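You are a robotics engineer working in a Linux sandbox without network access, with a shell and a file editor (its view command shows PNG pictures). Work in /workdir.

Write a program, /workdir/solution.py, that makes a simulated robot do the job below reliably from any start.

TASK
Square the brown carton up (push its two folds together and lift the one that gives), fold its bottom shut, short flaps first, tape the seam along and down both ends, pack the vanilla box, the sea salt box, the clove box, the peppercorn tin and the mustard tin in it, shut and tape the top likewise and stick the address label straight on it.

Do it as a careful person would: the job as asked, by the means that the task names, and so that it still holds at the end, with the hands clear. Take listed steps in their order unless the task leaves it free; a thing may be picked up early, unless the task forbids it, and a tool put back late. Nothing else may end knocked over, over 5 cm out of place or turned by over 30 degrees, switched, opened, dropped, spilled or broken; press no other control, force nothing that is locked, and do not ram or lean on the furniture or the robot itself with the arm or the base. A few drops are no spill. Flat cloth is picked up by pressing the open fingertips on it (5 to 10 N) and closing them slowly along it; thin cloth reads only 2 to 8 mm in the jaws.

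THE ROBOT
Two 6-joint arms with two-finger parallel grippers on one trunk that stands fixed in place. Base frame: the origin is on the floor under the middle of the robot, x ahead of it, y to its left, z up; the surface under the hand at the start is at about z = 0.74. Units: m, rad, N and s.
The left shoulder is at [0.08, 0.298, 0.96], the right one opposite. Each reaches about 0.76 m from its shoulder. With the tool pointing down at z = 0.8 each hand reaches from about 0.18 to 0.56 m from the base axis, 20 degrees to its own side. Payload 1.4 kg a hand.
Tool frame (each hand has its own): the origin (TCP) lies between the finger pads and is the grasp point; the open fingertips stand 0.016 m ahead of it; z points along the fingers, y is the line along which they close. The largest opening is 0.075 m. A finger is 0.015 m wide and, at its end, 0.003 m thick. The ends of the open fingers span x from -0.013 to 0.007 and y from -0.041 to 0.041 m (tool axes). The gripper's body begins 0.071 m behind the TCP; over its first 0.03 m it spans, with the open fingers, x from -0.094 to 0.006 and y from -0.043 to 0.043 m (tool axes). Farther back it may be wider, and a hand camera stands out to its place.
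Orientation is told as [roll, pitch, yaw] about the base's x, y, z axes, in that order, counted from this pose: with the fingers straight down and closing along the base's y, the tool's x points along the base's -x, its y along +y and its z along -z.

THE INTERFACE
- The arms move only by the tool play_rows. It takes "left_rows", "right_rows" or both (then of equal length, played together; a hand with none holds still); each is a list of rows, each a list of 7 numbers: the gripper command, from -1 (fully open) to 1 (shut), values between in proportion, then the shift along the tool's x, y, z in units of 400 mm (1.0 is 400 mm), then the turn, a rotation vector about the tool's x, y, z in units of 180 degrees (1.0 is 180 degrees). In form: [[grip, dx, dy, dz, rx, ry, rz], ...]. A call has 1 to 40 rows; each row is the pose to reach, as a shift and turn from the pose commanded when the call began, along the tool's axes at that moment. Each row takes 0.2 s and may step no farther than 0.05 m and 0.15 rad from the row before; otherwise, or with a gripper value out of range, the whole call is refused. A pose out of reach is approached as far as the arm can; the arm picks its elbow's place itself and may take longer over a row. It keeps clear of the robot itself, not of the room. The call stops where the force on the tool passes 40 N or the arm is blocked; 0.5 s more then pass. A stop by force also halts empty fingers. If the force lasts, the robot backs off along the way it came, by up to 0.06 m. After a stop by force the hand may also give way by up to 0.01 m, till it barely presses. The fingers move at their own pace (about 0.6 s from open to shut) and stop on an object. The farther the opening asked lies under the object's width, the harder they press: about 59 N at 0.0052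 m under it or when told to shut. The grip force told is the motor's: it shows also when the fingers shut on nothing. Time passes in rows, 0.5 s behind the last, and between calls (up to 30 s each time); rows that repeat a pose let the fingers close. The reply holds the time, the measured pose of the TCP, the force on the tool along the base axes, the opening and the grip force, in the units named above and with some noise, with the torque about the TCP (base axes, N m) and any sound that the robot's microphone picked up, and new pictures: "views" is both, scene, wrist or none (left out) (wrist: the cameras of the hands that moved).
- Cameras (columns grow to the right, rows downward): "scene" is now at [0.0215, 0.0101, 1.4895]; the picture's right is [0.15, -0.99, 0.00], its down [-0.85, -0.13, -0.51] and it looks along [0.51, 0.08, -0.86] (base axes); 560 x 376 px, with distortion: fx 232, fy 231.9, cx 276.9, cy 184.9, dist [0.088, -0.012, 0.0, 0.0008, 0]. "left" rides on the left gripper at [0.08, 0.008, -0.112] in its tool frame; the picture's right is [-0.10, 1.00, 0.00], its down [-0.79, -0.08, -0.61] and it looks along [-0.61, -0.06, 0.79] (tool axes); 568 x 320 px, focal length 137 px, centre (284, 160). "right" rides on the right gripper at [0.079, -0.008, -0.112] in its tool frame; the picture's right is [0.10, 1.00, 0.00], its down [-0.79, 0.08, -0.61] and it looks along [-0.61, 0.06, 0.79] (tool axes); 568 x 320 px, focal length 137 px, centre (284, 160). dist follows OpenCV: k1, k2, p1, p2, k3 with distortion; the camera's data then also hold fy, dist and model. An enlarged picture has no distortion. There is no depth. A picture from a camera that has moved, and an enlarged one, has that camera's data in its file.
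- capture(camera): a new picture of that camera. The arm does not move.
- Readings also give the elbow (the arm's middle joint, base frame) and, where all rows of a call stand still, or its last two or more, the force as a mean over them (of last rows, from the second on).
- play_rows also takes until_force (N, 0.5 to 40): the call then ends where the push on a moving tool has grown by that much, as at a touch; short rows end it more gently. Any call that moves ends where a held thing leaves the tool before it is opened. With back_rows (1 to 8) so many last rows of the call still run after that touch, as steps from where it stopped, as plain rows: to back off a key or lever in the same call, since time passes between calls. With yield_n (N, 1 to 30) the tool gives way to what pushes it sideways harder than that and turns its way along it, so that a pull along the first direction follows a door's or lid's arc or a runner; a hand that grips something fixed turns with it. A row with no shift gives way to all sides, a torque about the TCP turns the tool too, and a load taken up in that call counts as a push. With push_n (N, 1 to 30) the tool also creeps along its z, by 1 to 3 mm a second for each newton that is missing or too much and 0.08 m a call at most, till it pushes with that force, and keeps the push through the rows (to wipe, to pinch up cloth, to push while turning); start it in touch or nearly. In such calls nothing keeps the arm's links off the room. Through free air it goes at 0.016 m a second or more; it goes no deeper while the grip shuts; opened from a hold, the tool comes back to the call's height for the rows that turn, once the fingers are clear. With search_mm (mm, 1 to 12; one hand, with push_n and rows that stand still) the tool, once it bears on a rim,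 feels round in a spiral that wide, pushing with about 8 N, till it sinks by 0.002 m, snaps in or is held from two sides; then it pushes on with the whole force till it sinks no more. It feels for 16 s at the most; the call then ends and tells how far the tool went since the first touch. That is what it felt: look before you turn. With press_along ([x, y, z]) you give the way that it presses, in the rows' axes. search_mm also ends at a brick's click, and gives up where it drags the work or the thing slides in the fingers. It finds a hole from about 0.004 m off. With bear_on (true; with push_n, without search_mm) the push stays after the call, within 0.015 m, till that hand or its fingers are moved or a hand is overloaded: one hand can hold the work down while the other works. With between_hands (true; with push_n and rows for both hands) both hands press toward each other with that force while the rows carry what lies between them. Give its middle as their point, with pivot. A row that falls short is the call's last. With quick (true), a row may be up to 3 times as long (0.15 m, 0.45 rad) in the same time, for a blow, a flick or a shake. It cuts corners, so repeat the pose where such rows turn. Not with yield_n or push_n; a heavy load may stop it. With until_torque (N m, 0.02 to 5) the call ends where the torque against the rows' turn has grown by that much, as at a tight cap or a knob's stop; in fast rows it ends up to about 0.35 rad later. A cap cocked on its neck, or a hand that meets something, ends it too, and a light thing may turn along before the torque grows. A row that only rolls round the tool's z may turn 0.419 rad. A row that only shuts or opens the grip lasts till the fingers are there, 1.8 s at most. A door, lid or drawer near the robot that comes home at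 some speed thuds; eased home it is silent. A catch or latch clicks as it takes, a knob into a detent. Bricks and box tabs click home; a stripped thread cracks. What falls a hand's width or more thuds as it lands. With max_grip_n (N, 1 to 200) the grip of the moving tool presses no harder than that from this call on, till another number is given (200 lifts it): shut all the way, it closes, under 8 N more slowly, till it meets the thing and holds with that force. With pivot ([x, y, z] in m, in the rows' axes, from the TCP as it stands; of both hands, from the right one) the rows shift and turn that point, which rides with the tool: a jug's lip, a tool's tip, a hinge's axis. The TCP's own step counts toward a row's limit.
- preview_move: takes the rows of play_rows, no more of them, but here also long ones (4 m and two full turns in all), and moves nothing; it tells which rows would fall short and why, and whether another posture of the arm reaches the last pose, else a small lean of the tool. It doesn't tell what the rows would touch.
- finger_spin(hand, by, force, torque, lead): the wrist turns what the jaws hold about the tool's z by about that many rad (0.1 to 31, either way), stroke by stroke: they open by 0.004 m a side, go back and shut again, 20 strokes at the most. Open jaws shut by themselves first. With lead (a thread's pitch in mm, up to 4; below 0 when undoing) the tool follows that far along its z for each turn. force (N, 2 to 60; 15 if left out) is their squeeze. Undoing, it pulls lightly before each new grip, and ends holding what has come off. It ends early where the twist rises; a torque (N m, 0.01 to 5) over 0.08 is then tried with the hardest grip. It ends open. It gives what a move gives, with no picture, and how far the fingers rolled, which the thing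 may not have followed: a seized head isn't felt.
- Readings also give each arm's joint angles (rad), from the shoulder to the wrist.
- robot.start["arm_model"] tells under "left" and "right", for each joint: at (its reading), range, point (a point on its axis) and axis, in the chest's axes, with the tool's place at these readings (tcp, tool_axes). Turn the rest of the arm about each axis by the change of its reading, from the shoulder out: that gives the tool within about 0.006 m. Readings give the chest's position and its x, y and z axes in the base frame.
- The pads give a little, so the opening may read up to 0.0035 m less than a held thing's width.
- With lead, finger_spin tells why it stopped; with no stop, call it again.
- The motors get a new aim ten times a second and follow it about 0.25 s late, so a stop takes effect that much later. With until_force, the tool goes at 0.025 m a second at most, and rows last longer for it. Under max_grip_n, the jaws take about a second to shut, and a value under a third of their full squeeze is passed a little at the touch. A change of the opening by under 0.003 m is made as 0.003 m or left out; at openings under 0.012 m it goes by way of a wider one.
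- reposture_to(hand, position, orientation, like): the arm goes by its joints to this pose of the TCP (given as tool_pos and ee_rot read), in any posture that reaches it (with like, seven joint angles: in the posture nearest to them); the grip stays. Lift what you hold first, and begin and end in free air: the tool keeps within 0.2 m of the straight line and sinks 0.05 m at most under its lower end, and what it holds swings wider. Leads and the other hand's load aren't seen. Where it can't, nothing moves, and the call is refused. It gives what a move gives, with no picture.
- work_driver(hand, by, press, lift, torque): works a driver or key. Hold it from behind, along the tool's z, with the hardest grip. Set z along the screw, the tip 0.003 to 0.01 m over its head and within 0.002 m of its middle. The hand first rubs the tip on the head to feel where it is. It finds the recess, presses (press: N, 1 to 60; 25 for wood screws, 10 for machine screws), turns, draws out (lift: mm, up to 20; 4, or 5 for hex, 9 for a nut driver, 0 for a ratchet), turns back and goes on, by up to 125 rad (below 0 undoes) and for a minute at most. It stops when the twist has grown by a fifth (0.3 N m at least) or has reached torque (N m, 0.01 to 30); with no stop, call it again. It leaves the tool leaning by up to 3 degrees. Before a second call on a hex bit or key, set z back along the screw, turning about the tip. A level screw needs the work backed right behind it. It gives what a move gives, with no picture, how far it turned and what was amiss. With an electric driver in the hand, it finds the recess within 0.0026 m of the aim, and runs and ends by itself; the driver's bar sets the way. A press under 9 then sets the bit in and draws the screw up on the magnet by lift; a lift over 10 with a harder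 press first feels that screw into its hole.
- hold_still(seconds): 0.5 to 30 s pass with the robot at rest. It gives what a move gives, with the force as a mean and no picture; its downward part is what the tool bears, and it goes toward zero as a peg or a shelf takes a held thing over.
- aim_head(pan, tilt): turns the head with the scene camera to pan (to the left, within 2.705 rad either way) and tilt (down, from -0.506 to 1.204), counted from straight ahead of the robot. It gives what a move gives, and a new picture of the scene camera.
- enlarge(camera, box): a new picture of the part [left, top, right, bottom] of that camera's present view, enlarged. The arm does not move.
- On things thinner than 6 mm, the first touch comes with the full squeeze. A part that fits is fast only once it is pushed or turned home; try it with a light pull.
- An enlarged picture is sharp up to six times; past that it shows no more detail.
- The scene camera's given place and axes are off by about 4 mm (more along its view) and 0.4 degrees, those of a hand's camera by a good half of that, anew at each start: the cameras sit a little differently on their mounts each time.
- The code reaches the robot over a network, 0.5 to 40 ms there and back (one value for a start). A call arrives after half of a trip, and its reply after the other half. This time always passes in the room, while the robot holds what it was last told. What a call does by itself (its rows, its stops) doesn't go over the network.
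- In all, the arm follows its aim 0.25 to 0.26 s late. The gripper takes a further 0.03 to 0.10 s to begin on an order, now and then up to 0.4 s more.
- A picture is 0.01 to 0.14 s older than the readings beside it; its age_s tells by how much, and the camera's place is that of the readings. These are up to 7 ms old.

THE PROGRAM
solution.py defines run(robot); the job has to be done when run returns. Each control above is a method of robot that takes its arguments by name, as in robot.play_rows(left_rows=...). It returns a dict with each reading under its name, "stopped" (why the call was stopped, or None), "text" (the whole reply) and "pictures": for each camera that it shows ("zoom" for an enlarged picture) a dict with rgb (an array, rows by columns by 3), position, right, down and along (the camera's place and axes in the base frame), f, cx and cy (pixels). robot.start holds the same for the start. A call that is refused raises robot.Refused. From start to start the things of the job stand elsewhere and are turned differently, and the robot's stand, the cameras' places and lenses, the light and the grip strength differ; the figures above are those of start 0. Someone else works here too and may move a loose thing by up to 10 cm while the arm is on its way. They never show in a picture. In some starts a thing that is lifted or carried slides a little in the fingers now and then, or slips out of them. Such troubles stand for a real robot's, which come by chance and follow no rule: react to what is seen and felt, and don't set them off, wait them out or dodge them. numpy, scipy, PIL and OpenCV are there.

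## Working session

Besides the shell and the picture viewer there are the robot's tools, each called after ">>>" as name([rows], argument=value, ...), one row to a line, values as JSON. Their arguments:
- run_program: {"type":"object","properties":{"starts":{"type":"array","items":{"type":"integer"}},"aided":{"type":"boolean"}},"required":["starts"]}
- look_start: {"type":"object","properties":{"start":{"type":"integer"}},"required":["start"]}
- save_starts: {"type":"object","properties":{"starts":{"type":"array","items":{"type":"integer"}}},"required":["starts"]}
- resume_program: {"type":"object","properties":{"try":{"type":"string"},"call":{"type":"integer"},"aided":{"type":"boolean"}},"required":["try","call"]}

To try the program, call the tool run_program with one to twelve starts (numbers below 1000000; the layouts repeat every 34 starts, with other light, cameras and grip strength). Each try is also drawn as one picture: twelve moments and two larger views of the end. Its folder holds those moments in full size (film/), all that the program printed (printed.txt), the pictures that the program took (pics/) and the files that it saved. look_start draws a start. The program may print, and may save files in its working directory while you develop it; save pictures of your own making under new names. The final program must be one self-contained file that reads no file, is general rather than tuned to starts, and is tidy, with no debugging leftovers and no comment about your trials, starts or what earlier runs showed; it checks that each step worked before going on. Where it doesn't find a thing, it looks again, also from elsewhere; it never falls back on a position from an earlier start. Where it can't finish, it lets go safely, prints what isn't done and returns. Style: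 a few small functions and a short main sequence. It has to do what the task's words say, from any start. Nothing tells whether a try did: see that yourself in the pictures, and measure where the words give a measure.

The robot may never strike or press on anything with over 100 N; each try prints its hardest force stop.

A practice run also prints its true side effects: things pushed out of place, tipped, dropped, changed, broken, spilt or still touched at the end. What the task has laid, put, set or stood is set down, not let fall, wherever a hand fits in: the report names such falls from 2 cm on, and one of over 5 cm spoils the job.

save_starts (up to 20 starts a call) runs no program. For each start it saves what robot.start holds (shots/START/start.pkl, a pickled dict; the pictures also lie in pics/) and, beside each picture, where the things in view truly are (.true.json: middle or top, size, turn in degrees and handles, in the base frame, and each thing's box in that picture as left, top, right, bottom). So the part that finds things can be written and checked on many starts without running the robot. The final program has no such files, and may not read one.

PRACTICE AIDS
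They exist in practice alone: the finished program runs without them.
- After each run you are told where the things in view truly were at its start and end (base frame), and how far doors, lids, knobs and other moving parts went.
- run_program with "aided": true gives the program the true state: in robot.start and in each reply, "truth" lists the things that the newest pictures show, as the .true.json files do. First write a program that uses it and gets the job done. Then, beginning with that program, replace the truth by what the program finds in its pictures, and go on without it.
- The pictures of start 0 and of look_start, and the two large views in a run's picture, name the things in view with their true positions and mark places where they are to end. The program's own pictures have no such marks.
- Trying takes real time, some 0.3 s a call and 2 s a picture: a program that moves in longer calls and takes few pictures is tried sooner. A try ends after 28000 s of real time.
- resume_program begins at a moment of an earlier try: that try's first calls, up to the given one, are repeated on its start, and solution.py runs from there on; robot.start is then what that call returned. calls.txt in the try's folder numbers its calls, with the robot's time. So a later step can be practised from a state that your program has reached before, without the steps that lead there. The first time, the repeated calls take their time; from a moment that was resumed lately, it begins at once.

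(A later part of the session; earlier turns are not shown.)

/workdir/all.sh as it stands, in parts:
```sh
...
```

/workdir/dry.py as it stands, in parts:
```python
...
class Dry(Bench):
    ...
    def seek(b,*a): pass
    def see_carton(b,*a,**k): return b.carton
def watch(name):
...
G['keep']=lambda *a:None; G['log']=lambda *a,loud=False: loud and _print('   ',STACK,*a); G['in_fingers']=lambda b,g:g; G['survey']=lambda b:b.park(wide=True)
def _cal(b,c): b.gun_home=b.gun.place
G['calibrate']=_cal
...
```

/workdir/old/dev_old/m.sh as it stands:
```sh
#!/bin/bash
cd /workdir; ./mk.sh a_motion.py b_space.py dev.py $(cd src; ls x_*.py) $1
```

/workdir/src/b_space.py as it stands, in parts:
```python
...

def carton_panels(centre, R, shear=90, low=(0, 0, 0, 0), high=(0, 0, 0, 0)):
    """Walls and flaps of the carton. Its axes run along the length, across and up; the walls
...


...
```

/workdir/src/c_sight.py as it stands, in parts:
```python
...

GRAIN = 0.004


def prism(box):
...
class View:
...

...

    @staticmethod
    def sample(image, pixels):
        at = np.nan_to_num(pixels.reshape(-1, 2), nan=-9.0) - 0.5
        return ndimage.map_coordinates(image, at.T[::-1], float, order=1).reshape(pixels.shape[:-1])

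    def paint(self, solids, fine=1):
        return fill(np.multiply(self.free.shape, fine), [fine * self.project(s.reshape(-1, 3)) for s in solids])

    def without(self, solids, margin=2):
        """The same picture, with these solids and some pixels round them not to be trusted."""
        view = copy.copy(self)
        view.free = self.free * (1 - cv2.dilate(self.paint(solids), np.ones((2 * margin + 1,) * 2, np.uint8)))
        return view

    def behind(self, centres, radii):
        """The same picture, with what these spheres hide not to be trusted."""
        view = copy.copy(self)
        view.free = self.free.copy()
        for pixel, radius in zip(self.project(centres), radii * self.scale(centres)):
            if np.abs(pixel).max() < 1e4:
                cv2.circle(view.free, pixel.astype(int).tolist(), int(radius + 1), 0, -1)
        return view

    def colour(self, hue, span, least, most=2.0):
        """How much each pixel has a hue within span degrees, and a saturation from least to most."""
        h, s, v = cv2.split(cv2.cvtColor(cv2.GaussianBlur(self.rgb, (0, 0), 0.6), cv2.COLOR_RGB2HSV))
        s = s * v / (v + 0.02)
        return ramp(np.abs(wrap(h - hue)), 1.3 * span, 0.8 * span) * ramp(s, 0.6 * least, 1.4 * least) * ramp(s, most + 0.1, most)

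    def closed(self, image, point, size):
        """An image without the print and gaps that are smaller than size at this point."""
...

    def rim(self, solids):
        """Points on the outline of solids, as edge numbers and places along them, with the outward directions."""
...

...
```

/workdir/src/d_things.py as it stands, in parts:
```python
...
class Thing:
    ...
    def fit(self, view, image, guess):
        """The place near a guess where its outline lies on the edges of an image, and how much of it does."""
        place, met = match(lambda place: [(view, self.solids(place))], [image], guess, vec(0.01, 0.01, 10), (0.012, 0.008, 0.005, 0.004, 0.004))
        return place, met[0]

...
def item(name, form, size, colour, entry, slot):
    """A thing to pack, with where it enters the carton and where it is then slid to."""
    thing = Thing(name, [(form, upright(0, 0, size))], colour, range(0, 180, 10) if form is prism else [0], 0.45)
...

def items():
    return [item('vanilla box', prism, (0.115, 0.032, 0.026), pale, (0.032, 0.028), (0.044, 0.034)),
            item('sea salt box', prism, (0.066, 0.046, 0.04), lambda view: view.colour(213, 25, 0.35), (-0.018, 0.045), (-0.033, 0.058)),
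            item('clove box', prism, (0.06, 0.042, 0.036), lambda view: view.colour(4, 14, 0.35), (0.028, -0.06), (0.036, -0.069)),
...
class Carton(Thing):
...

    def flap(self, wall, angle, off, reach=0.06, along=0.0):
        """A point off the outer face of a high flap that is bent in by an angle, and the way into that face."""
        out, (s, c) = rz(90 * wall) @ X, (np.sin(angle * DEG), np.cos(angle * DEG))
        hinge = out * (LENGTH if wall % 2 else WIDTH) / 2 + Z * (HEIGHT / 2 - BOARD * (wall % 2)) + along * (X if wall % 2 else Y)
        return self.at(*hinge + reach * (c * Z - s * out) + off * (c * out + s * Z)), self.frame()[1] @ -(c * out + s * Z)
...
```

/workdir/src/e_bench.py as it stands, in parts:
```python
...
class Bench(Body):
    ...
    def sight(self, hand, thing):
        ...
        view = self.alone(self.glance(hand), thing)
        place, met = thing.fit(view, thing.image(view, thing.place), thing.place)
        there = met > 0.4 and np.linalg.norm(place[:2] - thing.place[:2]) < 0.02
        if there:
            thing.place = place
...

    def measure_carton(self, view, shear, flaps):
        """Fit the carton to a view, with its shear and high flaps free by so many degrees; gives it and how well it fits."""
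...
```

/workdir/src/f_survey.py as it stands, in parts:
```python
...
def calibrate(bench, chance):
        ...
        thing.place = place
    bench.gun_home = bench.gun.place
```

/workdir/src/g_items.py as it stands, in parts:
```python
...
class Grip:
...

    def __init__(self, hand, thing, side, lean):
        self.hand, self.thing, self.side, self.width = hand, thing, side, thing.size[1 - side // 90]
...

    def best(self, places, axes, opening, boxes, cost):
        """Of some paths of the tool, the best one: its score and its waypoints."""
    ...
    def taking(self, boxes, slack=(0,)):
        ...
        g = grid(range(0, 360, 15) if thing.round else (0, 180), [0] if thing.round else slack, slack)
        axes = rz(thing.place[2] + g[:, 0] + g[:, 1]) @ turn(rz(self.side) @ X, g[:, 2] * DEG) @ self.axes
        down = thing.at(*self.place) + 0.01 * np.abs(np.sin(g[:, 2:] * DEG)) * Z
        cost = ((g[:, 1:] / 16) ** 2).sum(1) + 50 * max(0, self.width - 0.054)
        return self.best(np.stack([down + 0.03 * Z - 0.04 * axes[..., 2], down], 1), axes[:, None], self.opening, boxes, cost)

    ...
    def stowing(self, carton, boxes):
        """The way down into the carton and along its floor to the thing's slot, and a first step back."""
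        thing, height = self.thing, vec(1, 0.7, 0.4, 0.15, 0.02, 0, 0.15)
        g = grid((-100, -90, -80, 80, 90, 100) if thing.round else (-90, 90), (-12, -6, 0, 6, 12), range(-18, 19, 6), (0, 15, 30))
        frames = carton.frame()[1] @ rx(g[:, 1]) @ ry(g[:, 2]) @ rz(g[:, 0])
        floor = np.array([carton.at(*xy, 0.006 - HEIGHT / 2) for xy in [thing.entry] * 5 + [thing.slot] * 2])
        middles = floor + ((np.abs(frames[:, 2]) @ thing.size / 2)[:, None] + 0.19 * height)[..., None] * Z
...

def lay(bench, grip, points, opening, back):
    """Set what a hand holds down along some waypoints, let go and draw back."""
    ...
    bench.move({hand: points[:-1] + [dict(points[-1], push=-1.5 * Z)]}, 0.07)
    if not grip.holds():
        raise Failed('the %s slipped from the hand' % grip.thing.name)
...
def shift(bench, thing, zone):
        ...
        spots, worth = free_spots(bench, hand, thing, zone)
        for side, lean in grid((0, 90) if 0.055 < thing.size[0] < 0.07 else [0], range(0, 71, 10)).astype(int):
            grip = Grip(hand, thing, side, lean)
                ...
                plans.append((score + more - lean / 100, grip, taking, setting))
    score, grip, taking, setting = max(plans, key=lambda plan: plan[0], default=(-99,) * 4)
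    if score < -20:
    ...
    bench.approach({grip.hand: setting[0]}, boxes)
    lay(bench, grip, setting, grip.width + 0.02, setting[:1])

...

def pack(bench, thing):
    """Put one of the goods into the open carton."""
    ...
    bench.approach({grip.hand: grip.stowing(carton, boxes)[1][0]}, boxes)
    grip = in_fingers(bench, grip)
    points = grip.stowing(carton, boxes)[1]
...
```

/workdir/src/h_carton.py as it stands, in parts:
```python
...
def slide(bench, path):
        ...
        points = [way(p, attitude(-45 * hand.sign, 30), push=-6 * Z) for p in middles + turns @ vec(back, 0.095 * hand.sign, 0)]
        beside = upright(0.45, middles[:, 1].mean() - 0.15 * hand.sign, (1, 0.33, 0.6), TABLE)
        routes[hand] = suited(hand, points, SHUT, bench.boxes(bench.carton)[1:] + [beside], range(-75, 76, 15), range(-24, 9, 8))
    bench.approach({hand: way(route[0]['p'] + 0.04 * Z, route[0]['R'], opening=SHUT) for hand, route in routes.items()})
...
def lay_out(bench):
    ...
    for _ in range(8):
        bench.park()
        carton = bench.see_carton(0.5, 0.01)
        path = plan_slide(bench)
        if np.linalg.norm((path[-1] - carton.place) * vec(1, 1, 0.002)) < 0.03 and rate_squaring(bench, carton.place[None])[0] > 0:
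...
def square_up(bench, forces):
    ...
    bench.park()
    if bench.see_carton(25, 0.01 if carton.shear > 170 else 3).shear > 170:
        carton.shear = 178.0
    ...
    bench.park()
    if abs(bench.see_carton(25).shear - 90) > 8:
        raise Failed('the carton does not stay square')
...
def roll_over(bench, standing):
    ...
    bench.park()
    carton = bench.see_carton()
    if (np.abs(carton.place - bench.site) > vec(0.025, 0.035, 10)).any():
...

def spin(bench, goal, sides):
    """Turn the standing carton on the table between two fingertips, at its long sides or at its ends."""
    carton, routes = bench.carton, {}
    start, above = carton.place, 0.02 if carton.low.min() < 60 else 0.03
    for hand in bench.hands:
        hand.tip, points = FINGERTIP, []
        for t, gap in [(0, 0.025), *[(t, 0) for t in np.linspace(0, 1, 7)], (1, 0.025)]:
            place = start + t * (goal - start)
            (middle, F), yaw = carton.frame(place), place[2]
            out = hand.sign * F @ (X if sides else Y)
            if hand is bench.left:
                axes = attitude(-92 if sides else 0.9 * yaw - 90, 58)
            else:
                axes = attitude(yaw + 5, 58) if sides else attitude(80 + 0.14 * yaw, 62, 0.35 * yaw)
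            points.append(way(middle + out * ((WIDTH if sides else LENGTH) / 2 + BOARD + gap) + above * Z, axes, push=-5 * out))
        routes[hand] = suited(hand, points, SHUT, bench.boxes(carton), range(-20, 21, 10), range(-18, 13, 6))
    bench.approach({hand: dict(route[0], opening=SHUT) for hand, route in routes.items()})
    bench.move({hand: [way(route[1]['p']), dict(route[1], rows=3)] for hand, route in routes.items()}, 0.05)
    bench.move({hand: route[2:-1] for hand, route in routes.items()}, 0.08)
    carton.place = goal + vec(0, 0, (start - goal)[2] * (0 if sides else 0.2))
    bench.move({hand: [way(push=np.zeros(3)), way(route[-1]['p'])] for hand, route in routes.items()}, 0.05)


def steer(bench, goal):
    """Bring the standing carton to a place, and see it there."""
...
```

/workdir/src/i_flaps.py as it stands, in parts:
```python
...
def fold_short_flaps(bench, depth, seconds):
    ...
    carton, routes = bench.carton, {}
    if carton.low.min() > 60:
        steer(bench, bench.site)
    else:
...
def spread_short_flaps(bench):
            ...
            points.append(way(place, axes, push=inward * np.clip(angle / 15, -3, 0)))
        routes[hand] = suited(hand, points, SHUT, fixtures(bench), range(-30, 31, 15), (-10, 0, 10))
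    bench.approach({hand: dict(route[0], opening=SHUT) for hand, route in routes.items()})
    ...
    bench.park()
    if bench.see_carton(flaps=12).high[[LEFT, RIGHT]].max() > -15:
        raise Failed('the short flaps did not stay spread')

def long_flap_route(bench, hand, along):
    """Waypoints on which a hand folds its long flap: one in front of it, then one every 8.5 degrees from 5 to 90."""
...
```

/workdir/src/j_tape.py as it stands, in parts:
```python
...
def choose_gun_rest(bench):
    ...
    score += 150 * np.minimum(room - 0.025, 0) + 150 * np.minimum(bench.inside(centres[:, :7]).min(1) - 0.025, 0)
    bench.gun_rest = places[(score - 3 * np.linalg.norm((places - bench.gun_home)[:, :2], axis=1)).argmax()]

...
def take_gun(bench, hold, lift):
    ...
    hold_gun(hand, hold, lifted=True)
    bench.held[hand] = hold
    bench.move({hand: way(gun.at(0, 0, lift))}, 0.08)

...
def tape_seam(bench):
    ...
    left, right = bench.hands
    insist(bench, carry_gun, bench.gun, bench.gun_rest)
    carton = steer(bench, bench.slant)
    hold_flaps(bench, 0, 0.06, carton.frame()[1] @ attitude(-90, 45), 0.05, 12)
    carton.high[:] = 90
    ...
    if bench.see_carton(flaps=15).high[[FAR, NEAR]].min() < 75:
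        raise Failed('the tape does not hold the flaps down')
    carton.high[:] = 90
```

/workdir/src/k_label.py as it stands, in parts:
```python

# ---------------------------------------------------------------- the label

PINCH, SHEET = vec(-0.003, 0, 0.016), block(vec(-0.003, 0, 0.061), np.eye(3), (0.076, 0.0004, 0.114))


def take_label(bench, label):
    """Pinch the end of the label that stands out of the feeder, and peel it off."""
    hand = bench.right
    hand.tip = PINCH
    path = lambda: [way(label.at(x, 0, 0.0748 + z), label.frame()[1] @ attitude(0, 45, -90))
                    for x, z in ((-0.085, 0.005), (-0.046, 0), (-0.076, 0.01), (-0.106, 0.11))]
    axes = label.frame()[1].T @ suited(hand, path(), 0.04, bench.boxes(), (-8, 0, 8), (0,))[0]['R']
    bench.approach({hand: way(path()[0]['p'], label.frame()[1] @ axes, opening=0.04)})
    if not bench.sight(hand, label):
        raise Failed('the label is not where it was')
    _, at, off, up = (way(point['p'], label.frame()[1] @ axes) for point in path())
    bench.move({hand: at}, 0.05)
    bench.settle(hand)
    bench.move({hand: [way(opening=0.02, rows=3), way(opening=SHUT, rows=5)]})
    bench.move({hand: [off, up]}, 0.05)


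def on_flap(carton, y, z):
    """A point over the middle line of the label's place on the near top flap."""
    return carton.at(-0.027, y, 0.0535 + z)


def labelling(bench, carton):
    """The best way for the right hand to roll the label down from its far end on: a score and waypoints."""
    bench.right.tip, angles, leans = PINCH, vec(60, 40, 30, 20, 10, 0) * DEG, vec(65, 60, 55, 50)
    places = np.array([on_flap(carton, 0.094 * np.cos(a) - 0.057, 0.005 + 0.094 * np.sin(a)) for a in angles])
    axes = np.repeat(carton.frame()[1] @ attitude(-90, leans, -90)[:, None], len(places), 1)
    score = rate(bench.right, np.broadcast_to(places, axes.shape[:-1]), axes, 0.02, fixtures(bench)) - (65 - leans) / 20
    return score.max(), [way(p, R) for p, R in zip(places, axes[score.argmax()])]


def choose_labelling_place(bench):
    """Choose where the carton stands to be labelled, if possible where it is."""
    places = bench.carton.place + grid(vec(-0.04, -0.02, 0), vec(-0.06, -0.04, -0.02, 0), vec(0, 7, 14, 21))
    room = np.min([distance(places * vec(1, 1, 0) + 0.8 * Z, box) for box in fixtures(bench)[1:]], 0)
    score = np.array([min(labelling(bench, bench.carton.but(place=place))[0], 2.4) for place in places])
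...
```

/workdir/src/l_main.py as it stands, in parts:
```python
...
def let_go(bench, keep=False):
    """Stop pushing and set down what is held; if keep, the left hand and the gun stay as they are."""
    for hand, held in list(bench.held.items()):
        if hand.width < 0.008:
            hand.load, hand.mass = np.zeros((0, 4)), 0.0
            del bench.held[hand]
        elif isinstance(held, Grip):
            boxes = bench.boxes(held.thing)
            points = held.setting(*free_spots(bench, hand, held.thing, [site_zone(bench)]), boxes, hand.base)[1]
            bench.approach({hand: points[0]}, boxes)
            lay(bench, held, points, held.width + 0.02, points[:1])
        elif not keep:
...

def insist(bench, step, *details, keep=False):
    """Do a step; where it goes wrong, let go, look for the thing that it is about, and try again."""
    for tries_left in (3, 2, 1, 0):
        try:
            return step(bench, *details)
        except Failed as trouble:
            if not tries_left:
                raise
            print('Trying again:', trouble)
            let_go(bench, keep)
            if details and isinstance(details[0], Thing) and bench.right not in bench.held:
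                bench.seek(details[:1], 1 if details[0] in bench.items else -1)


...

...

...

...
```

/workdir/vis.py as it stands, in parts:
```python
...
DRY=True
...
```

```bash
cd /workdir && python - <<'E'
def sub(p,*pairs):
    p='src/'+p; s=open(p).read()
    for a,b in pairs:
        assert s.count(a)==1,(p,a,s.count(a)); s=s.replace(a,b)
    open(p,'w').write(s)
open('ed.py','w').write('''def sub(p,*pairs):
    p='/workdir/src/'+p; s=open(p).read()
    for a,b in pairs:
        if isinstance(a,tuple):
            i=s.index(a[0]); j=s.index(a[1],i+1) if a[1] else len(s); s=s[:i]+b+s[j:]
        else:
            assert s.count(a)==1,(p,a,s.count(a)); s=s.replace(a,b)
    open(p,'w').write(s)
''')
E
python - <<'E'
from ed import sub
sub('c_sight.py',("    def rim(self, solids):",'''    def contrast(self, image, solids):
        """How much more of an image lies on some solids than round them."""
        inside = self.paint(solids)
        within, around = ((image * self.free * k).sum() / max((self.free * k).sum(), 1) for k in (inside, cv2.dilate(inside, np.ones((9, 9), np.uint8)) - inside))
        return within - around

    def rim(self, solids):'''),("GRAIN = 0.004\n","GRAIN = 0.004\nCLOSING_IN = (0.012, 0.008, 0.005, 0.004, 0.004)\n"))
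sub('d_things.py',("vec(0.01, 0.01, 10), (0.012, 0.008, 0.005, 0.004, 0.004))","vec(0.01, 0.01, 10), CLOSING_IN)"),
 ("(-0.033, 0.058))","(-0.033, 0.06))"),("and where it is then slid to","and where it is then set down"))
sub('e_bench.py',(("        place, met = thing.fit(view, thing.image(view, thing.place), thing.place)","        if there:"),
'''        image = thing.image(view, thing.place)
        place, met = thing.fit(view, image, thing.place)
        there = (met > 0.4 or met > 0.15 and view.contrast(image, thing.solids(place)) > 0.45) and np.linalg.norm(place[:2] - thing.place[:2]) < 0.02
'''),
(("    def measure_carton(self, view, shear, flaps):",None),'''    @staticmethod
    def measure_carton(view, carton, shear, flaps):
        """Fit a carton to a view, with its shear and high flaps free by so many degrees; gives it and how well it fits."""
        shaped = lambda n: carton.but(place=n[:3], shear=n[3], low=n[4:8], high=n[8:])
        model = lambda n: [(view, shaped(n).solids())]
        guess = np.concatenate([carton.place, [carton.shear], carton.low, carton.high])
        spread = np.concatenate([(0.02, 0.02, 10, shear), np.where((carton.low > 60) | (carton.shear > 170), 0.01, 2.5), np.full(4, flaps)])
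        rough, _ = match(model, [carton.image(view, carton.place)], guess, spread, (0.03, 0.025, 0.02, 0.012, 0.008))
        numbers, met = match(model, [np.sqrt(np.maximum(warmth(view), 0.01))], guess, spread, (0.005, 0.004, 0.004), rough)
        return shaped(numbers), met[0]

    def see_carton(self, shear=None, flaps=4.0, doubts=()):
        """Take the hands away and look where the carton is and how it is bent; doubts are other angles that its high flaps may have."""
        def look():
            view = self.close_up(carton)
            fits = [self.measure_carton(view, carton.but(high=high), shear or (1.5 if carton.braced() else 8), flaps) for high in (carton.high, *doubts)]
            return max(fits, key=lambda fit: fit[1])

        self.park()
        carton = self.carton
        measured, met = look()
        if met < 0.6:
            carton.yaws = carton.place[2] + np.arange(-48, 49, 6)
            self.seek([carton], 1)
            measured, met = look()
        if met < 0.55:
            raise Failed('the carton does not look as it should')
        carton.place, carton.shear, carton.high = measured.place, measured.shear, measured.high
        return carton
'''))
sub('f_survey.py',("    bench.gun_home = bench.gun.place\n",""))
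sub('b_space.py',("def carton_panels(",'''def beyond(hand, y):
    """An obstacle that keeps a hand to its own side of the table's width at y."""
    return block(vec(0.45, y - 0.15 * hand.sign, 1.04), np.eye(3), (1, 0.33, 0.6))


def carton_panels('''))
sub('h_carton.py',
("        beside = upright(0.45, middles[:, 1].mean() - 0.15 * hand.sign, (1, 0.33, 0.6), TABLE)\n",""),
("[1:] + [beside], range","[1:] + [beyond(hand, middles[:, 1].mean())], range"),
("        bench.park()\n        carton = bench.see_carton(0.5, 0.01)","        carton = bench.see_carton(0.5, 0.01)"),
("    bench.park()\n    if bench.see_carton(25, 0.01","    if bench.see_carton(25, 0.01"),
("    bench.park()\n    if abs(bench.see_carton(25)","    if abs(bench.see_carton(25)"),
("    bench.park()\n    try:\n","    try:\n"),
("    bench.park()\n    carton = bench.see_carton()","    carton = bench.see_carton()"),
("        bench.park()\n        now = ","        now = "),
(("def spin(bench, goal, sides):","def steer("),'''def spin(bench, goal, sides):
    """Turn the standing carton on the table between fingertips, at its ends or at its long sides, where the open right hand keeps it in line."""
    carton, routes = bench.carton, {}
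    start, above = carton.place, 0.02 if carton.low.min() < 60 else 0.03
    for hand in bench.hands:
        hand.tip, points, lining = FINGERTIP, [], sides and hand is bench.right
        for t, gap in [(0, 0.025), *[(t, 0) for t in np.linspace(0, 1, 7)], (1, 0.025)]:
            place = start + t * (goal - start)
            (middle, F), yaw = carton.frame(place), place[2]
            out = hand.sign * F @ (X if sides else Y)
            if hand is bench.left:
                axes = attitude(-92 if sides else 0.9 * yaw - 90, 58)
            else:
                axes = attitude(yaw, 58) if sides else attitude(80 + 0.14 * yaw, 62, 0.35 * yaw)
            points.append(way(middle + out * ((WIDTH if sides else LENGTH) / 2 + BOARD + gap) + above * Z, axes, push=-(5 + 2 * sides) * out, opening=OPEN * lining))
        routes[hand] = suited(hand, points, OPEN * lining, bench.boxes(carton), [0] if lining else range(-20, 21, 10), range(-18, 13, 6))
    bench.approach({hand: route[0] for hand, route in routes.items()})
    bench.move({hand: [way(route[1]['p']), dict(route[1], rows=3)] for hand, route in routes.items()}, 0.05)
    bench.move({hand: route[2:-1] for hand, route in routes.items()}, 0.08)
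    carton.place = goal + vec(0, 0, (start - goal)[2] * (0 if sides else 0.2))
    bench.move({hand: [way(push=np.zeros(3)), way(route[-1]['p'])] for hand, route in routes.items()}, 0.05)


'''))
sub('i_flaps.py',
("    if carton.low.min() > 60:\n        steer","    if carton.braced():\n        steer"),
("SHUT, fixtures(bench), range(-30, 31, 15)","SHUT, fixtures(bench) + [beyond(hand, carton.place[1])], range(-30, 31, 15)"),
("    bench.park()\n    if bench.see_carton(flaps=12)","    if bench.see_carton(flaps=12)"),
(("def long_flap_route(",None),'''def see_long_flaps(bench):
    """Look how far the long flaps are bent in, whatever was last done to them."""
    _, left, _, right = bench.carton.high
    doubts = [vec(far, left, near, right) for far, near in ((0, 0), (20, 20), (54, 0), (54, 20), (54, 54), (90, 90))]
    return bench.see_carton(flaps=8, doubts=doubts).high[[FAR, NEAR]]


def long_flap_route(bench, hand):
    """Waypoints on which a hand folds its long flap: one in front of it, then one every 8.5 degrees from 5 to 90.
    It pushes level while the carton stands on its flaps, and well downward once it stands on its bottom."""
    carton, points, firm = bench.carton, [], bench.carton.low.min() > 60
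    hand.tip, wall = FINGERTIP, FAR if hand is bench.left else NEAR
    opening = SHUT if wall == FAR else OPEN
    for i, angle in enumerate([min(carton.high[wall], 0), *np.linspace(5, 90, 11)]):
        off = 0.03 if i == 0 else np.interp(angle, [0, 45, 90], [0.008, 0.004, 0.002]) if wall == FAR else 0.003
        place, inward = carton.flap(wall, angle, off, np.interp(angle, [0, 30, 90], [0.062, 0.064, 0.056]))
        push = 1.1 * carton.flap(wall, min(angle + 25, 90), 0)[1] if firm else inward * vec(1, 1, min(1, angle / 60))
        if wall == FAR:
            axes = attitude(-87, 59 + firm * np.interp(angle, [50, 90], [13, 0]))
        else:
            axes = carton.frame()[1] @ attitude(0, np.interp(angle, [10, 55], [48, 60]))
        points.append(way(place, axes, push=np.clip(angle / 4, 0, 5) * push, opening=opening))
    return suited(hand, points, opening, fixtures(bench), range(-12, 13, 6) if wall == FAR else [0], range(-10, 11, 5))


def fold_together(bench, routes):
    """Fold both long flaps at once, which does not push the carton sideways."""
    bench.approach({hand: route[0] for hand, route in routes.items()})
    bench.track({hand: route[1:] for hand, route in routes.items()}, give_up=0.03)


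def fold_in_turn(bench, routes):
    """Fold the long flaps while the right hand keeps the short ones down till the far flap covers them."""
    (left, right), carton = bench.hands, bench.carton
    over = lambda x, z, **more: way(carton.at(x, 0, 0.05 + z), carton.frame()[1] @ attitude(0, 26), **more)
    plug = suited(right, [over(-0.02, 0.06), over(-0.02, 0.022), over(-0.04, 0.018), over(-0.04, -0.012, push=-5 * Z),
                          over(-0.04, 0.012, push=np.zeros(3)), over(-0.045, 0.04), over(-0.055, 0.1)], OPEN, fixtures(bench), leans=(0, 5, 10, 15))
    bench.approach({right: dict(plug[0], opening=OPEN), left: routes[left][0]})
    bench.move({right: plug[1:4]}, 0.05)
    bench.track({left: routes[left][1:7]}, give_up=0.03)
    bench.move({right: plug[4:] + [way(carton.at(-0.11, 0, 0.16), routes[right][0]['R']), routes[right][0]]}, 0.09)
    bench.settle(right)
    bench.track({left: routes[left][7:]}, give_up=0.03)
    bench.move({left: way(push=-10 * Z)})
    bench.track({right: routes[right][1:]}, give_up=0.03)


def fold_long_flaps(bench):
    """Fold both long flaps over the short ones, and hold them till their creases have set."""
    carton = steer(bench, bench.slant)
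    routes = {hand: long_flap_route(bench, hand) for hand in bench.hands[::-1]}
    try:
        (fold_in_turn if carton.low.min() > 60 else fold_together)(bench, routes)
        bench.move({hand: way(push=-6.5 * Z) for hand in routes})
        if max(hand.pose()[0][2] for hand in routes) > carton.at(0, 0, HEIGHT / 2 + 0.016)[2]:
            raise Failed('the long flaps did not close')
        bench.wait(30)
    finally:
        bench.move({hand: [way(hand.pose()[0], push=np.zeros(3))] + [way(point['p']) for point in route[-2:5:-2] if point['p'][2] > hand.pose()[0][2]]
                    + [way(carton.at(0.07 * hand.sign, 0, 0.15))] for hand, route in routes.items()}, 0.1)
        angles = see_long_flaps(bench)
    if angles.min() < 35:
        raise Failed('the long flaps sprang open')


def shut_flaps(bench, depth, seconds):
    """Fold the short flaps, unless the long ones already stand over them, and then the long ones."""
    if bench.carton.high[[FAR, NEAR]].max() < 25:
        fold_short_flaps(bench, depth, seconds)
    fold_long_flaps(bench)
'''))
sub('d_things.py',("def flap(self, wall, angle, off, reach=0.06, along=0.0):","def flap(self, wall, angle, off, reach=0.06):"),(" + along * (X if wall % 2 else Y)",""))
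sub('j_tape.py',("(places - bench.gun_home)","(places - bench.gun.place)"),
("    bench.held[hand] = hold\n","    bench.held[hand], bench.gun_home = hold, gun.place if bench.gun_home is None else bench.gun_home\n"),
("    insist(bench, carry_gun, bench.gun, bench.gun_rest)\n","    insist(bench, carry_gun, bench.gun, bench.gun_rest)\n    see_long_flaps(bench)\n"),
(("    bench.park()\n    if bench.see_carton(flaps=15)","        raise Failed('the tape does not hold"),"    if see_long_flaps(bench).min() < 75:\n"))
sub('g_items.py',
(("    def __init__(self, hand, thing, side, lean):","    def best("),'''    def __init__(self, hand, thing, side, lean, back=0.0):
        self.hand, self.thing, self.side, self.width = hand, thing, side, thing.size[1 - side // 90]
        self.axes, self.place = attitude(side, lean), max(thing.size[2] - 0.008, 0.023) * Z - back * thing.size * rz(side)[:, 0]
        self.opening = min(OPEN, self.width + 0.03)

'''),
(("        axes = rz(thing.place[2] + g[:, 0] + g[:, 1])","        return self.best(np.stack([down + 0.03"),
'''        frames = rz(thing.place[2] + g[:, 0])
        axes = rz(g[:, 1]) @ frames @ turn(rz(self.side) @ X, g[:, 2] * DEG) @ self.axes
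        down = thing.frame()[0] + frames @ self.place + 0.01 * np.abs(np.sin(g[:, 2:] * DEG)) * Z
        farther = inverse(self.hand.base, down + 0.015 * unit(down - self.hand.base), axes, self.hand.offset)[1]
        cost = ((g[:, 1:] / 16) ** 2).sum(1) + 50 * max(0, self.width - 0.054) + 10 * np.maximum(-farther, 0)
'''),
('''"""The way down into the carton and along its floor to the thing's slot, and a first step back."""''','''"""The way down into the carton, over its floor to the thing's slot and down, and a first step back."""'''),
("vec(1, 0.7, 0.4, 0.15, 0.02, 0, 0.15)","vec(1, 0.7, 0.4, 0.15, 0.055, 0.05, 0, 0.15)"),("[thing.slot] * 2","[thing.slot] * 3"),
(("def lay(bench, grip, points, opening, back):","    if not grip.holds():"),'''def lay(bench, grip, down, opening, back):
    """Set what a hand holds down at a waypoint, let go and draw back."""
    hand = grip.hand
    bench.move({hand: dict(down, push=-1.5 * Z)}, 0.07)
'''),
(("        for side, lean in grid((0, 90)","    score, grip, taking, setting = max("),'''        for side, lean, back in itertools.product((0, 90) if 0.055 < thing.size[0] < 0.07 else [0], (0, 10, 20, 30, 40, 50, 55, 60), [0] if thing.round else (0, 0.3, -0.3)):
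            grip = Grip(hand, thing, side, lean, back)
            score, taking = grip.taking(boxes, range(-30, 31, 10))
            if len(spots) and score > max([-15] + [plan[0] - 3 for plan in plans]):
                more, setting = grip.setting(spots, worth, boxes, bench.left.base)
                plans.append((score + more - lean / 100 - 3 * abs(back), grip, taking, setting))
'''),
("lay(bench, grip, setting, grip.width + 0.02, setting[:1])","lay(bench, grip, setting[1], grip.width + 0.02, setting[:1])"),
("    bench.park()\n    carton = bench.see_carton()","    carton = bench.see_carton()"),
(("    grip = in_fingers(bench, grip)",None),'''    grip = bench.held[grip.hand] = in_fingers(bench, grip)
    points = grip.stowing(carton, boxes)[1]
    lay(bench, grip, lower(bench, grip.hand, points[:7]), grip.width + 0.008, [dict(points[7], p=None, R=None), points[7]][1:] + points[2::-1])
    bench.packed.append(thing)
'''))
E
```

```text
(no output)
```

```bash
cd /workdir && python - <<'E'
from ed import sub
sub('g_items.py',
(("    grip = bench.held[grip.hand] = in_fingers(bench, grip)",None),'''    grip = bench.held[grip.hand] = in_fingers(bench, grip)
    stow(bench, grip, grip.stowing(carton, boxes)[1])
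    bench.packed.append(thing)
'''),
("def pack(bench, thing):",'''def stow(bench, grip, path):
    """Lower what a hand holds into its slot or, where it lands on something there, a little beside it."""
    hand = grip.hand
    for aside in 0.012 * np.array([0 * X, -Y, Y, -X, X]):
        points = [way(point['p'] + aside, point['R']) for point in path]
        bench.move({hand: points[1:6]}, 0.07)
        if hand.pose()[0][2] < points[5]['p'][2] + 0.012:
            bench.settle(hand)
            return lay(bench, grip, points[6], grip.width + 0.008, points[7:] + points[2::-1])
    bench.move({hand: points[2::-1]}, 0.07)
    raise Failed('the %s finds no room in the carton' % grip.thing.name)


def pack(bench, thing):'''))
open('src/k_label.py','w').write('''

# ---------------------------------------------------------------- the label

PINCH, PINCHED = vec(-0.003, 0, 0.016), np.column_stack([Z, -X, -Y])


def find_label(view, end, axes, spread):
    """Fit the label to a view, near a guess of its pinched end and its axes; spread is how far
    it may be shifted along these and turned about two of them. Gives end and axes, or None."""
    pose = lambda n: (end + axes @ n[:3], axes @ rz(n[3]) @ ry(n[4]))
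    sheet = lambda end, axes: [prism(block(end + axes @ (0.047 * X), axes, (0.114, 0.076, 0.0004)))]
    image = view.closed(white(view), end, 0.008)
    numbers, met = match(lambda n: [(view, sheet(*pose(n)))], [image], np.zeros(5), np.array(spread), (0.02, *CLOSING_IN))
    return pose(numbers) if met[0] > 0.45 and view.contrast(image, sheet(*pose(numbers))) > 0.3 else None


def label_in_scene(bench, end, axes, spread):
    return find_label(bench.zoom(end + grid((-0.06, 0.15), (-0.08, 0.08), [0]) @ axes.T), end, axes, spread)


def take_label(bench, label, deeper):
    """Pinch the end of the label that stands out of the feeder, and peel it off."""
    hand, g = bench.right, grid((-8, 0, 8), (45, 52, 60))
    hand.tip, steps = PINCH, np.array([(-0.038, 0, 0.005), (deeper, 0, -0.001), (-0.03, 0, 0.01), (-0.06, 0, 0.11)])
    end, F = label.at(-0.047, 0, 0.075), label.frame()[1]
    axes = attitude(g[:, 0], g[:, 1], -90)
    score = rate(hand, np.broadcast_to(end + steps @ F.T, (len(g), 4, 3)), F @ axes[:, None].repeat(4, 1), 0.04, bench.boxes(), 0.03)
    axes = axes[(score - np.abs(g[:, 0]) / 16 + g[:, 1] / 40).argmax()]
    bench.approach({hand: way(end + F @ steps[0], F @ axes, opening=0.04)})
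    seen = find_label(bench.alone(bench.glance(hand), label), end, F, (0.01, 0.01, 0.008, 10, 0.01))
    if not seen:
        raise Failed('the label is not where it was')
    at, off, up = (way(seen[0] + seen[1] @ step, seen[1] @ axes) for step in steps[1:])
    bench.move({hand: at}, 0.05)
    bench.settle(hand)
    bench.move({hand: [way(opening=0.02, rows=3), way(opening=SHUT, rows=5)]})
    if hand.width > 0.003:
        bench.move({hand: [way(opening=0.03, rows=3), off]}, 0.05)
        raise Failed('the fingers met the feeder')
    bench.move({hand: [off, up]}, 0.05)


def on_flap(carton, y, z):
    """A point over the middle line of the label's place on the near top flap."""
    return carton.at(-0.027, y, 0.0535 + z)


def labelling(bench, carton, askew=0.0):
    """The best way for the right hand to roll the label down from its far end on: a score and waypoints."""
    angles, leans = vec(60, 40, 30, 20, 10, 0) * DEG, vec(65, 60, 55, 50)
    places = np.array([on_flap(carton, 0.094 * np.cos(a) - 0.057, 0.005 + 0.094 * np.sin(a)) for a in angles])
    axes = np.repeat(carton.frame()[1] @ attitude(-90, leans, -90)[:, None] @ ry(askew), len(places), 1)
    score = rate(bench.right, np.broadcast_to(places, axes.shape[:-1]), axes, 0.02, fixtures(bench)) - (65 - leans) / 20
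    return score.max(), [way(p, R) for p, R in zip(places, axes[score.argmax()])]


def choose_labelling_place(bench):
    """Choose where the carton stands to be labelled, if possible where it is."""
    bench.right.tip, places = PINCH, bench.carton.place + grid(vec(-0.04, -0.02, 0), vec(-0.06, -0.04, -0.02, 0), vec(0, 7, 14, 21))
    room = np.min([distance(places * vec(1, 1, 0) + 0.8 * Z, box) for box in fixtures(bench)[1:]], 0)
    score = np.array([min(labelling(bench, bench.carton.but(place=place))[0], 2.4) for place in places])
    score += 100 * np.minimum(room - 0.16, 0) + 100 * np.minimum(bench.inside(places) - 0.11, 0) - np.abs(places - bench.carton.place) @ vec(8, 8, 0.02)
    return places[score.argmax()]


def fetch_label(bench, label, depths):
    """Bring the label over the carton and see how it lies in the fingers; gives the waypoints that roll it down."""
    hand = bench.right
    take_label(bench, label, next(depths))
    hand.load = np.array([[-0.003 + x, 0, z, 0.02] for x in (-0.025, 0.025) for z in (0.046, 0.096)])
    bench.approach({hand: labelling(bench, bench.carton)[1][0]})
    end, R = hand.pose()
    seen = label_in_scene(bench, end, R @ PINCHED, (0.005, 0.005, 0.002, 5, 8))
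    if not seen:
        hand.load = np.zeros((0, 4))
        raise Failed('the hand did not get the label')
    hand.tip, across = PINCH + (seen[0] - end) @ R * vec(1, 0, 1), seen[1][:, 1] @ R
    return labelling(bench, bench.carton, np.arctan2(-across[2], -across[0]) / DEG)[1]


def stick_label(bench, arc):
    """Lay the label on the near top flap, along the seam, and wipe it on."""
    (left, right), carton = bench.hands, bench.carton
    F = carton.frame()[1]
    bench.move({right: arc}, 0.04)
    right.load, left.tip = np.zeros((0, 4)), vec(0, 0, 0.016)
    wipe = [way(on_flap(carton, y, z), attitude(-103, 56)) for y, z in ((-0.04, 0.04), (-0.04, 0.003), (0.05, 0.003))]
    above, down, end = suited(left, wipe, 0.02, fixtures(bench), range(-10, 21, 5), range(-10, 11, 5))
    bench.approach({left: dict(above, opening=0.02)})
    bench.move({left: [down, way(push=-9 * Z, rows=3)]}, 0.05)
    free = arc[-1]['p'] + 0.01 * arc[-1]['R'][:, 1] * np.sign(arc[-1]['R'][2, 1])
    bench.move({right: [way(free, opening=0.02, rows=4), way(free + 0.04 * F @ Y), way(free + F @ vec(-0.09, 0.05, 0.04))]}, 0.05)
    bench.park(right)
    bench.move({left: end}, 0.04)
    lift_off(bench, left)
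    bench.see_carton()
    axes = carton.frame()[1] @ rz(-90)
    seen = label_in_scene(bench, on_flap(carton, 0.047, 0), axes, (0.015, 0.01, 0.001, 8, 0.01))
    if not seen or seen[1][:, 0] @ axes[:, 0] < np.cos(8 * DEG):
        raise Failed('the label does not lie straight on the carton')
''')
sub('l_main.py',
(("    for hand, held in list(bench.held.items()):","        elif isinstance(held, Grip):"),'''    for hand, held in list(bench.held.items()):
        bench.move({hand: way(opening=SHUT, rows=6)})
        if hand.width < 0.008:
            if isinstance(held, Grip) and bench.carton.standing and distance(hand.pose()[0] * vec(1, 1, 0), upright(*bench.carton.place[:2], (WIDTH, LENGTH, 0))) < 0.001:
                bench.packed.append(held.thing)
            hand.load, hand.mass = np.zeros((0, 4)), 0.0
            del bench.held[hand]
'''),
("lay(bench, held, points, held.width","lay(bench, held, points[1], held.width"),
(("def insist(","def prepare("),'''def insist(bench, step, *details, keep=False):
    """Do a step; where it goes wrong, let go, look for the thing that it is about, and try again."""
    for attempt in range(5):
        try:
            if attempt:
                let_go(bench, keep)
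                if details and isinstance(details[0], Thing) and details[0] not in bench.packed and bench.right not in bench.held:
                    bench.seek(details[:1], 1 if details[0] in bench.items else -1)
            return step(bench, *details)
        except Failed as trouble:
            if attempt == 4:
                raise
            print('Trying again:', trouble)


'''),
(("    insist(bench, fold_short_flaps, 150, 60)","def pack_goods"),"    insist(bench, shut_flaps, 150, 60)\n\n\n"),
(("    insist(bench, fold_short_flaps, 132, 30)","def put_gun_back"),"    insist(bench, shut_flaps, 132, 30)\n\n\n"),
("    insist(bench, stick_label, bench.label)","    stick_label(bench, insist(bench, fetch_label, bench.label, iter((0, 0.003, -0.003, 0.006, 0))))"))
sub('z_dev.py',("take_label stick_label","take_label fetch_label stick_label shut_flaps"),
("def _measured(b, r, view, *a):\n    c, met = r[:2]; log(","def _measured(r, view, c0, *a):\n    b = DEV['b']; c, met = r[:2]; log("),
("{k: v for k, v in vars(b.carton).items() if not callable(v)}, a, true","{k: v for k, v in vars(c0).items() if not callable(v)}, a, true"),
("    spy_on(Bench, 'measure_carton', _measured); ","    _mc = Bench.measure_carton\n    def _mc2(*a):\n        r = _mc(*a); _measured(r, *a); return r\n    Bench.measure_carton = staticmethod(_mc2)\n    "),
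("    _in_fingers = in_fingers\n",'''    _find_label = find_label
    def find_label(view, end, axes, spread):
        r = _find_label(view, end, axes, spread); t = DEV['b'].robot.truth.get('address label')
        log('find_label', r and ((r[0] - end) @ axes * 1e3, rotvec(axes.T @ r[1]) / DEG, r[0] + r[1][:, 0] * .047), t and (t['centre'], t.get('yaw'), t.get('tilt'))); return r
    _in_fingers = in_fingers
'''))
s=open('dry.py').read()
s=s.replace("def _cal(b,c): b.gun_home=b.gun.place","def _cal(b,c): pass\nG['find_label']=lambda v,e,a,s:(e,a); G['label_in_scene']=lambda b,e,a,s:(e,a)")
s=s.replace("    def see_carton(b,*a,**k): return b.carton","""    def glance(b,h): pass
    def alone(b,v,t): pass
    def see_carton(b,*a,**k):
        b.park()
        if STACK[-1]=='fold_long_flaps' and 'doubts' in k: b.carton.high[[0,2]]=54
        return b.carton""")
open('dry.py','w').write(s)
E
time ./all.sh 9 0 22 24 17
```

```text
0: 0 ok t1078 cpu47 site [0.42  0.005] [ 0.485  0.005 65.   ] [ 0.44 -0.44 40.  ] shift7 slide1 spin6 | lay:l:carto-5 lift_to_site:r:addre*-6 lift_to_site:r:addre-5 take_gun:r:addre-1 lay_gun:r:addre-1 take_label:r:addre-5 stick_label:b:arms-11 
22: 22 ok t1027 cpu48 site [0.4  0.05] [ 0.465  0.005 65.   ] [ 0.52 -0.4  50.  ] shift4 slide1 spin6 | lay:l:carto-17 take_label:r:addre-5 
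24: 24 ok t1003 cpu41 site [0.45  0.025] [ 0.485 -0.005 65.   ] [ 0.52 -0.38 60.  ] shift2 slide1 spin6 | lay:l:carto-7 take_label:r:carto-7 take_label:r:addre-5 stick_label:b:arms-3 
17: 17 ok t987 cpu38 site [0.425 0.   ] [ 0.49  0.   65.  ] [ 0.52 -0.5  40.  ] shift3 slide1 spin6 | lay:l:carto-7 take_label:r:addre-5 stick_label:b:arms-7 
real	1m28.243s
user	2m52.181s
sys	0m2.162s
```

```bash
cd /workdir && cat > t5.py <<'E'
from dry import *
import dry
_pick=G['pick']
def pick(b,grip,points):
    h=grip.hand; d=points[1]; s=next(s for s in np.arange(0,.2,.002) if inverse(h.base,d['p']+s*unit(d['p']-h.base),d['R'])[1]<0)
    print('  pick',STACK[-1],grip.thing.name,h.side,'r%.3f'%np.linalg.norm((grip.thing.place-h.base)[:2]),'side',grip.side,'lean%.0f'%(np.arccos(-grip.axes[2,2])/DEG),'tilt%.0f'%(np.arcsin(d['R'][2,1])/DEG),grip.place,'slack%.0f'%(s*1e3),'room%.0f'%(1e3*gaps(h,h.solve(d['p'],d['R'])[0],grip.opening,b.boxes(grip.thing)).min())); return _pick(b,grip,points)
G['pick']=pick
_lay=G['lay']
def lay(b,grip,*a):
    k=('lay','l','carto'); b.worst.pop(k,None); _lay(b,grip,*a); print('     lay',STACK[-1],'%.0f'%(1e3*b.worst.get(k,.09)+4),grip.thing.place)
G['lay']=lay
for i in sys.argv[2:]: go(int(i),int(sys.argv[1]))
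E
python t5.py 5 22 & python t5.py 1 24 17 8 14 > /tmp/o.txt; wait; cat /tmp/o.txt
```

```text
  pick shift sea salt box left r0.539 side 0 lean40 tilt0 [0.    0.    0.032] slack26 room20
     lay shift 256 [ 0.34  0.56 40.  ]
  pick shift vanilla box left r0.607 side 0 lean50 tilt10 [0.    0.    0.023] slack16 room8
     lay shift 164 [ 0.56  0.5  40.  ]
  pick shift vanilla box left r0.539 side 0 lean20 tilt0 [0.    0.    0.023] slack38 room10
     lay shift 223 [ 0.56  0.5  20.  ]
  pick shift vanilla box left r0.539 side 0 lean20 tilt0 [0.    0.    0.023] slack40 room10
     lay shift 224 [ 0.56  0.5  20.  ]
  pick pack vanilla box left r0.539 side 0 lean30 tilt0 [0.    0.    0.023] slack84 room10
     lay pack -13 [  0.445   0.085 -90.   ]
  pick pack sea salt box left r0.382 side 0 lean10 tilt0 [0.    0.    0.032] slack76 room18
     lay pack -1 [  0.363   0.11  -90.   ]
  pick shift clove box left r0.696 side 90 lean55 tilt0 [-0.    -0.013  0.028] slack20 room5
     lay shift 59 [0.4 0.4 0. ]
  pick shift sea salt box left r0.654 side 0 lean50 tilt0 [0.    0.    0.032] slack30 room21
     lay shift 72 [0.4 0.3 0. ]
24 ok t42 cpu12 site [0.45  0.025] [ 0.485 -0.005 65.   ] [ 0.52 -0.38 60.  ] shift2 |
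  pick shift peppercorn tin left r0.379 side 0 lean0 tilt0 [0.    0.    0.032] slack126 room20
     lay shift 127 [0.34 0.28 0.  ]
  pick shift mustard tin left r0.575 side 0 lean40 tilt0 [0.    0.    0.032] slack80 room20
     lay shift 116 [ 0.44  0.3  40.  ]
  pick shift sea salt box left r0.684 side 0 lean50 tilt0 [-0.02   0.     0.032] slack16 room21
     lay shift 257 [ 0.48  0.48 40.  ]
17 ok t50 cpu11 site [0.425 0.   ] [ 0.49  0.   65.  ] [ 0.52 -0.5  40.  ] shift3 |
  pick shift sea salt box left r0.551 side 0 lean30 tilt0 [0.    0.    0.032] slack40 room19
     lay shift 154 [ 0.36  0.4  20.  ]Traceback (most recent call last):
  File "/workdir/t5.py", line 12, in <module>
    for i in sys.argv[2:]: go(int(i),int(sys.argv[1]))
                           ~~^^^^^^^^^^^^^^^^^^^^^^^^^
  File "/workdir/dry.py", line 69, in go
    for n,f in STEPS[:steps]: f(b)
                              ~^^^
  File "/workdir/dry.py", line 47, in g
    try: return f(b,*a,**k)
                ~^^^^^^^^^^
  File "/workdir/src/z_dev.py", line 97, in g
    try: return f(b, *a, **k)
                ~^^^^^^^^^^^^
  File "/workdir/src/l_main.py", line 48, in prepare
    make_room(bench, squaring_zone(bench))
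    ~~~~~~~~~^^^^^^^^^^^^^^^^^^^^^^^^^^^^^
  File "/workdir/dry.py", line 47, in g
    try: return f(b,*a,**k)
                ~^^^^^^^^^^
  File "/workdir/src/z_dev.py", line 97, in g
    try: return f(b, *a, **k)
                ~^^^^^^^^^^^^
  File "/workdir/src/g_items.py", line 142, in make_room
    insist(bench, shift, thing, zone)
    ~~~~~~^^^^^^^^^^^^^^^^^^^^^^^^^^^
  File "/workdir/src/l_main.py", line 35, in insist
    return step(bench, *details)
  File "/workdir/dry.py", line 47, in g
    try: return f(b,*a,**k)
                ~^^^^^^^^^^
  File "/workdir/src/z_dev.py", line 97, in g
    try: return f(b, *a, **k)
                ~^^^^^^^^^^^^
  File "/workdir/src/g_items.py", line 119, in shift
    pick(bench, grip, taking)
    ~~~~^^^^^^^^^^^^^^^^^^^^^
  File "/workdir/t5.py", line 5, in pick
    h=grip.hand; d=points[1]; s=next(s for s in np.arange(0,.2,.002) if inverse(h.base,d['p']+s*unit(d['p']-h.base),d['R'])[1]<0)
                                ~~~~^^^^^^^^^^^^^^^^^^^^^^^^^^^^^^^^^^^^^^^^^^^^^^^^^^^^^^^^^^^^^^^^^^^^^^^^^^^^^^^^^^^^^^^^^^^^^
StopIteration
Traceback (most recent call last):
  File "/workdir/t5.py", line 12, in <module>
    for i in sys.argv[2:]: go(int(i),int(sys.argv[1]))
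                           ~~^^^^^^^^^^^^^^^^^^^^^^^^^
  File "/workdir/dry.py", line 69, in go
    for n,f in STEPS[:steps]: f(b)
                              ~^^^
  File "/workdir/dry.py", line 47, in g
    try: return f(b,*a,**k)
                ~^^^^^^^^^^
  File "/workdir/src/z_dev.py", line 97, in g
    try: return f(b, *a, **k)
                ~^^^^^^^^^^^^
  File "/workdir/src/l_main.py", line 66, in pack_goods
    insist(bench, pack, thing)
    ~~~~~~^^^^^^^^^^^^^^^^^^^^
  File "/workdir/src/l_main.py", line 35, in insist
    return step(bench, *details)
  File "/workdir/dry.py", line 47, in g
    try: return f(b,*a,**k)
                ~^^^^^^^^^^
  File "/workdir/src/z_dev.py", line 97, in g
    try: return f(b, *a, **k)
                ~^^^^^^^^^^^^
  File "/workdir/src/g_items.py", line 186, in pack
    pick(bench, grip, taking)
    ~~~~^^^^^^^^^^^^^^^^^^^^^
  File "/workdir/t5.py", line 5, in pick
    h=grip.hand; d=points[1]; s=next(s for s in np.arange(0,.2,.002) if inverse(h.base,d['p']+s*unit(d['p']-h.base),d['R'])[1]<0)
                                ~~~~^^^^^^^^^^^^^^^^^^^^^^^^^^^^^^^^^^^^^^^^^^^^^^^^^^^^^^^^^^^^^^^^^^^^^^^^^^^^^^^^^^^^^^^^^^^^^
StopIteration
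```

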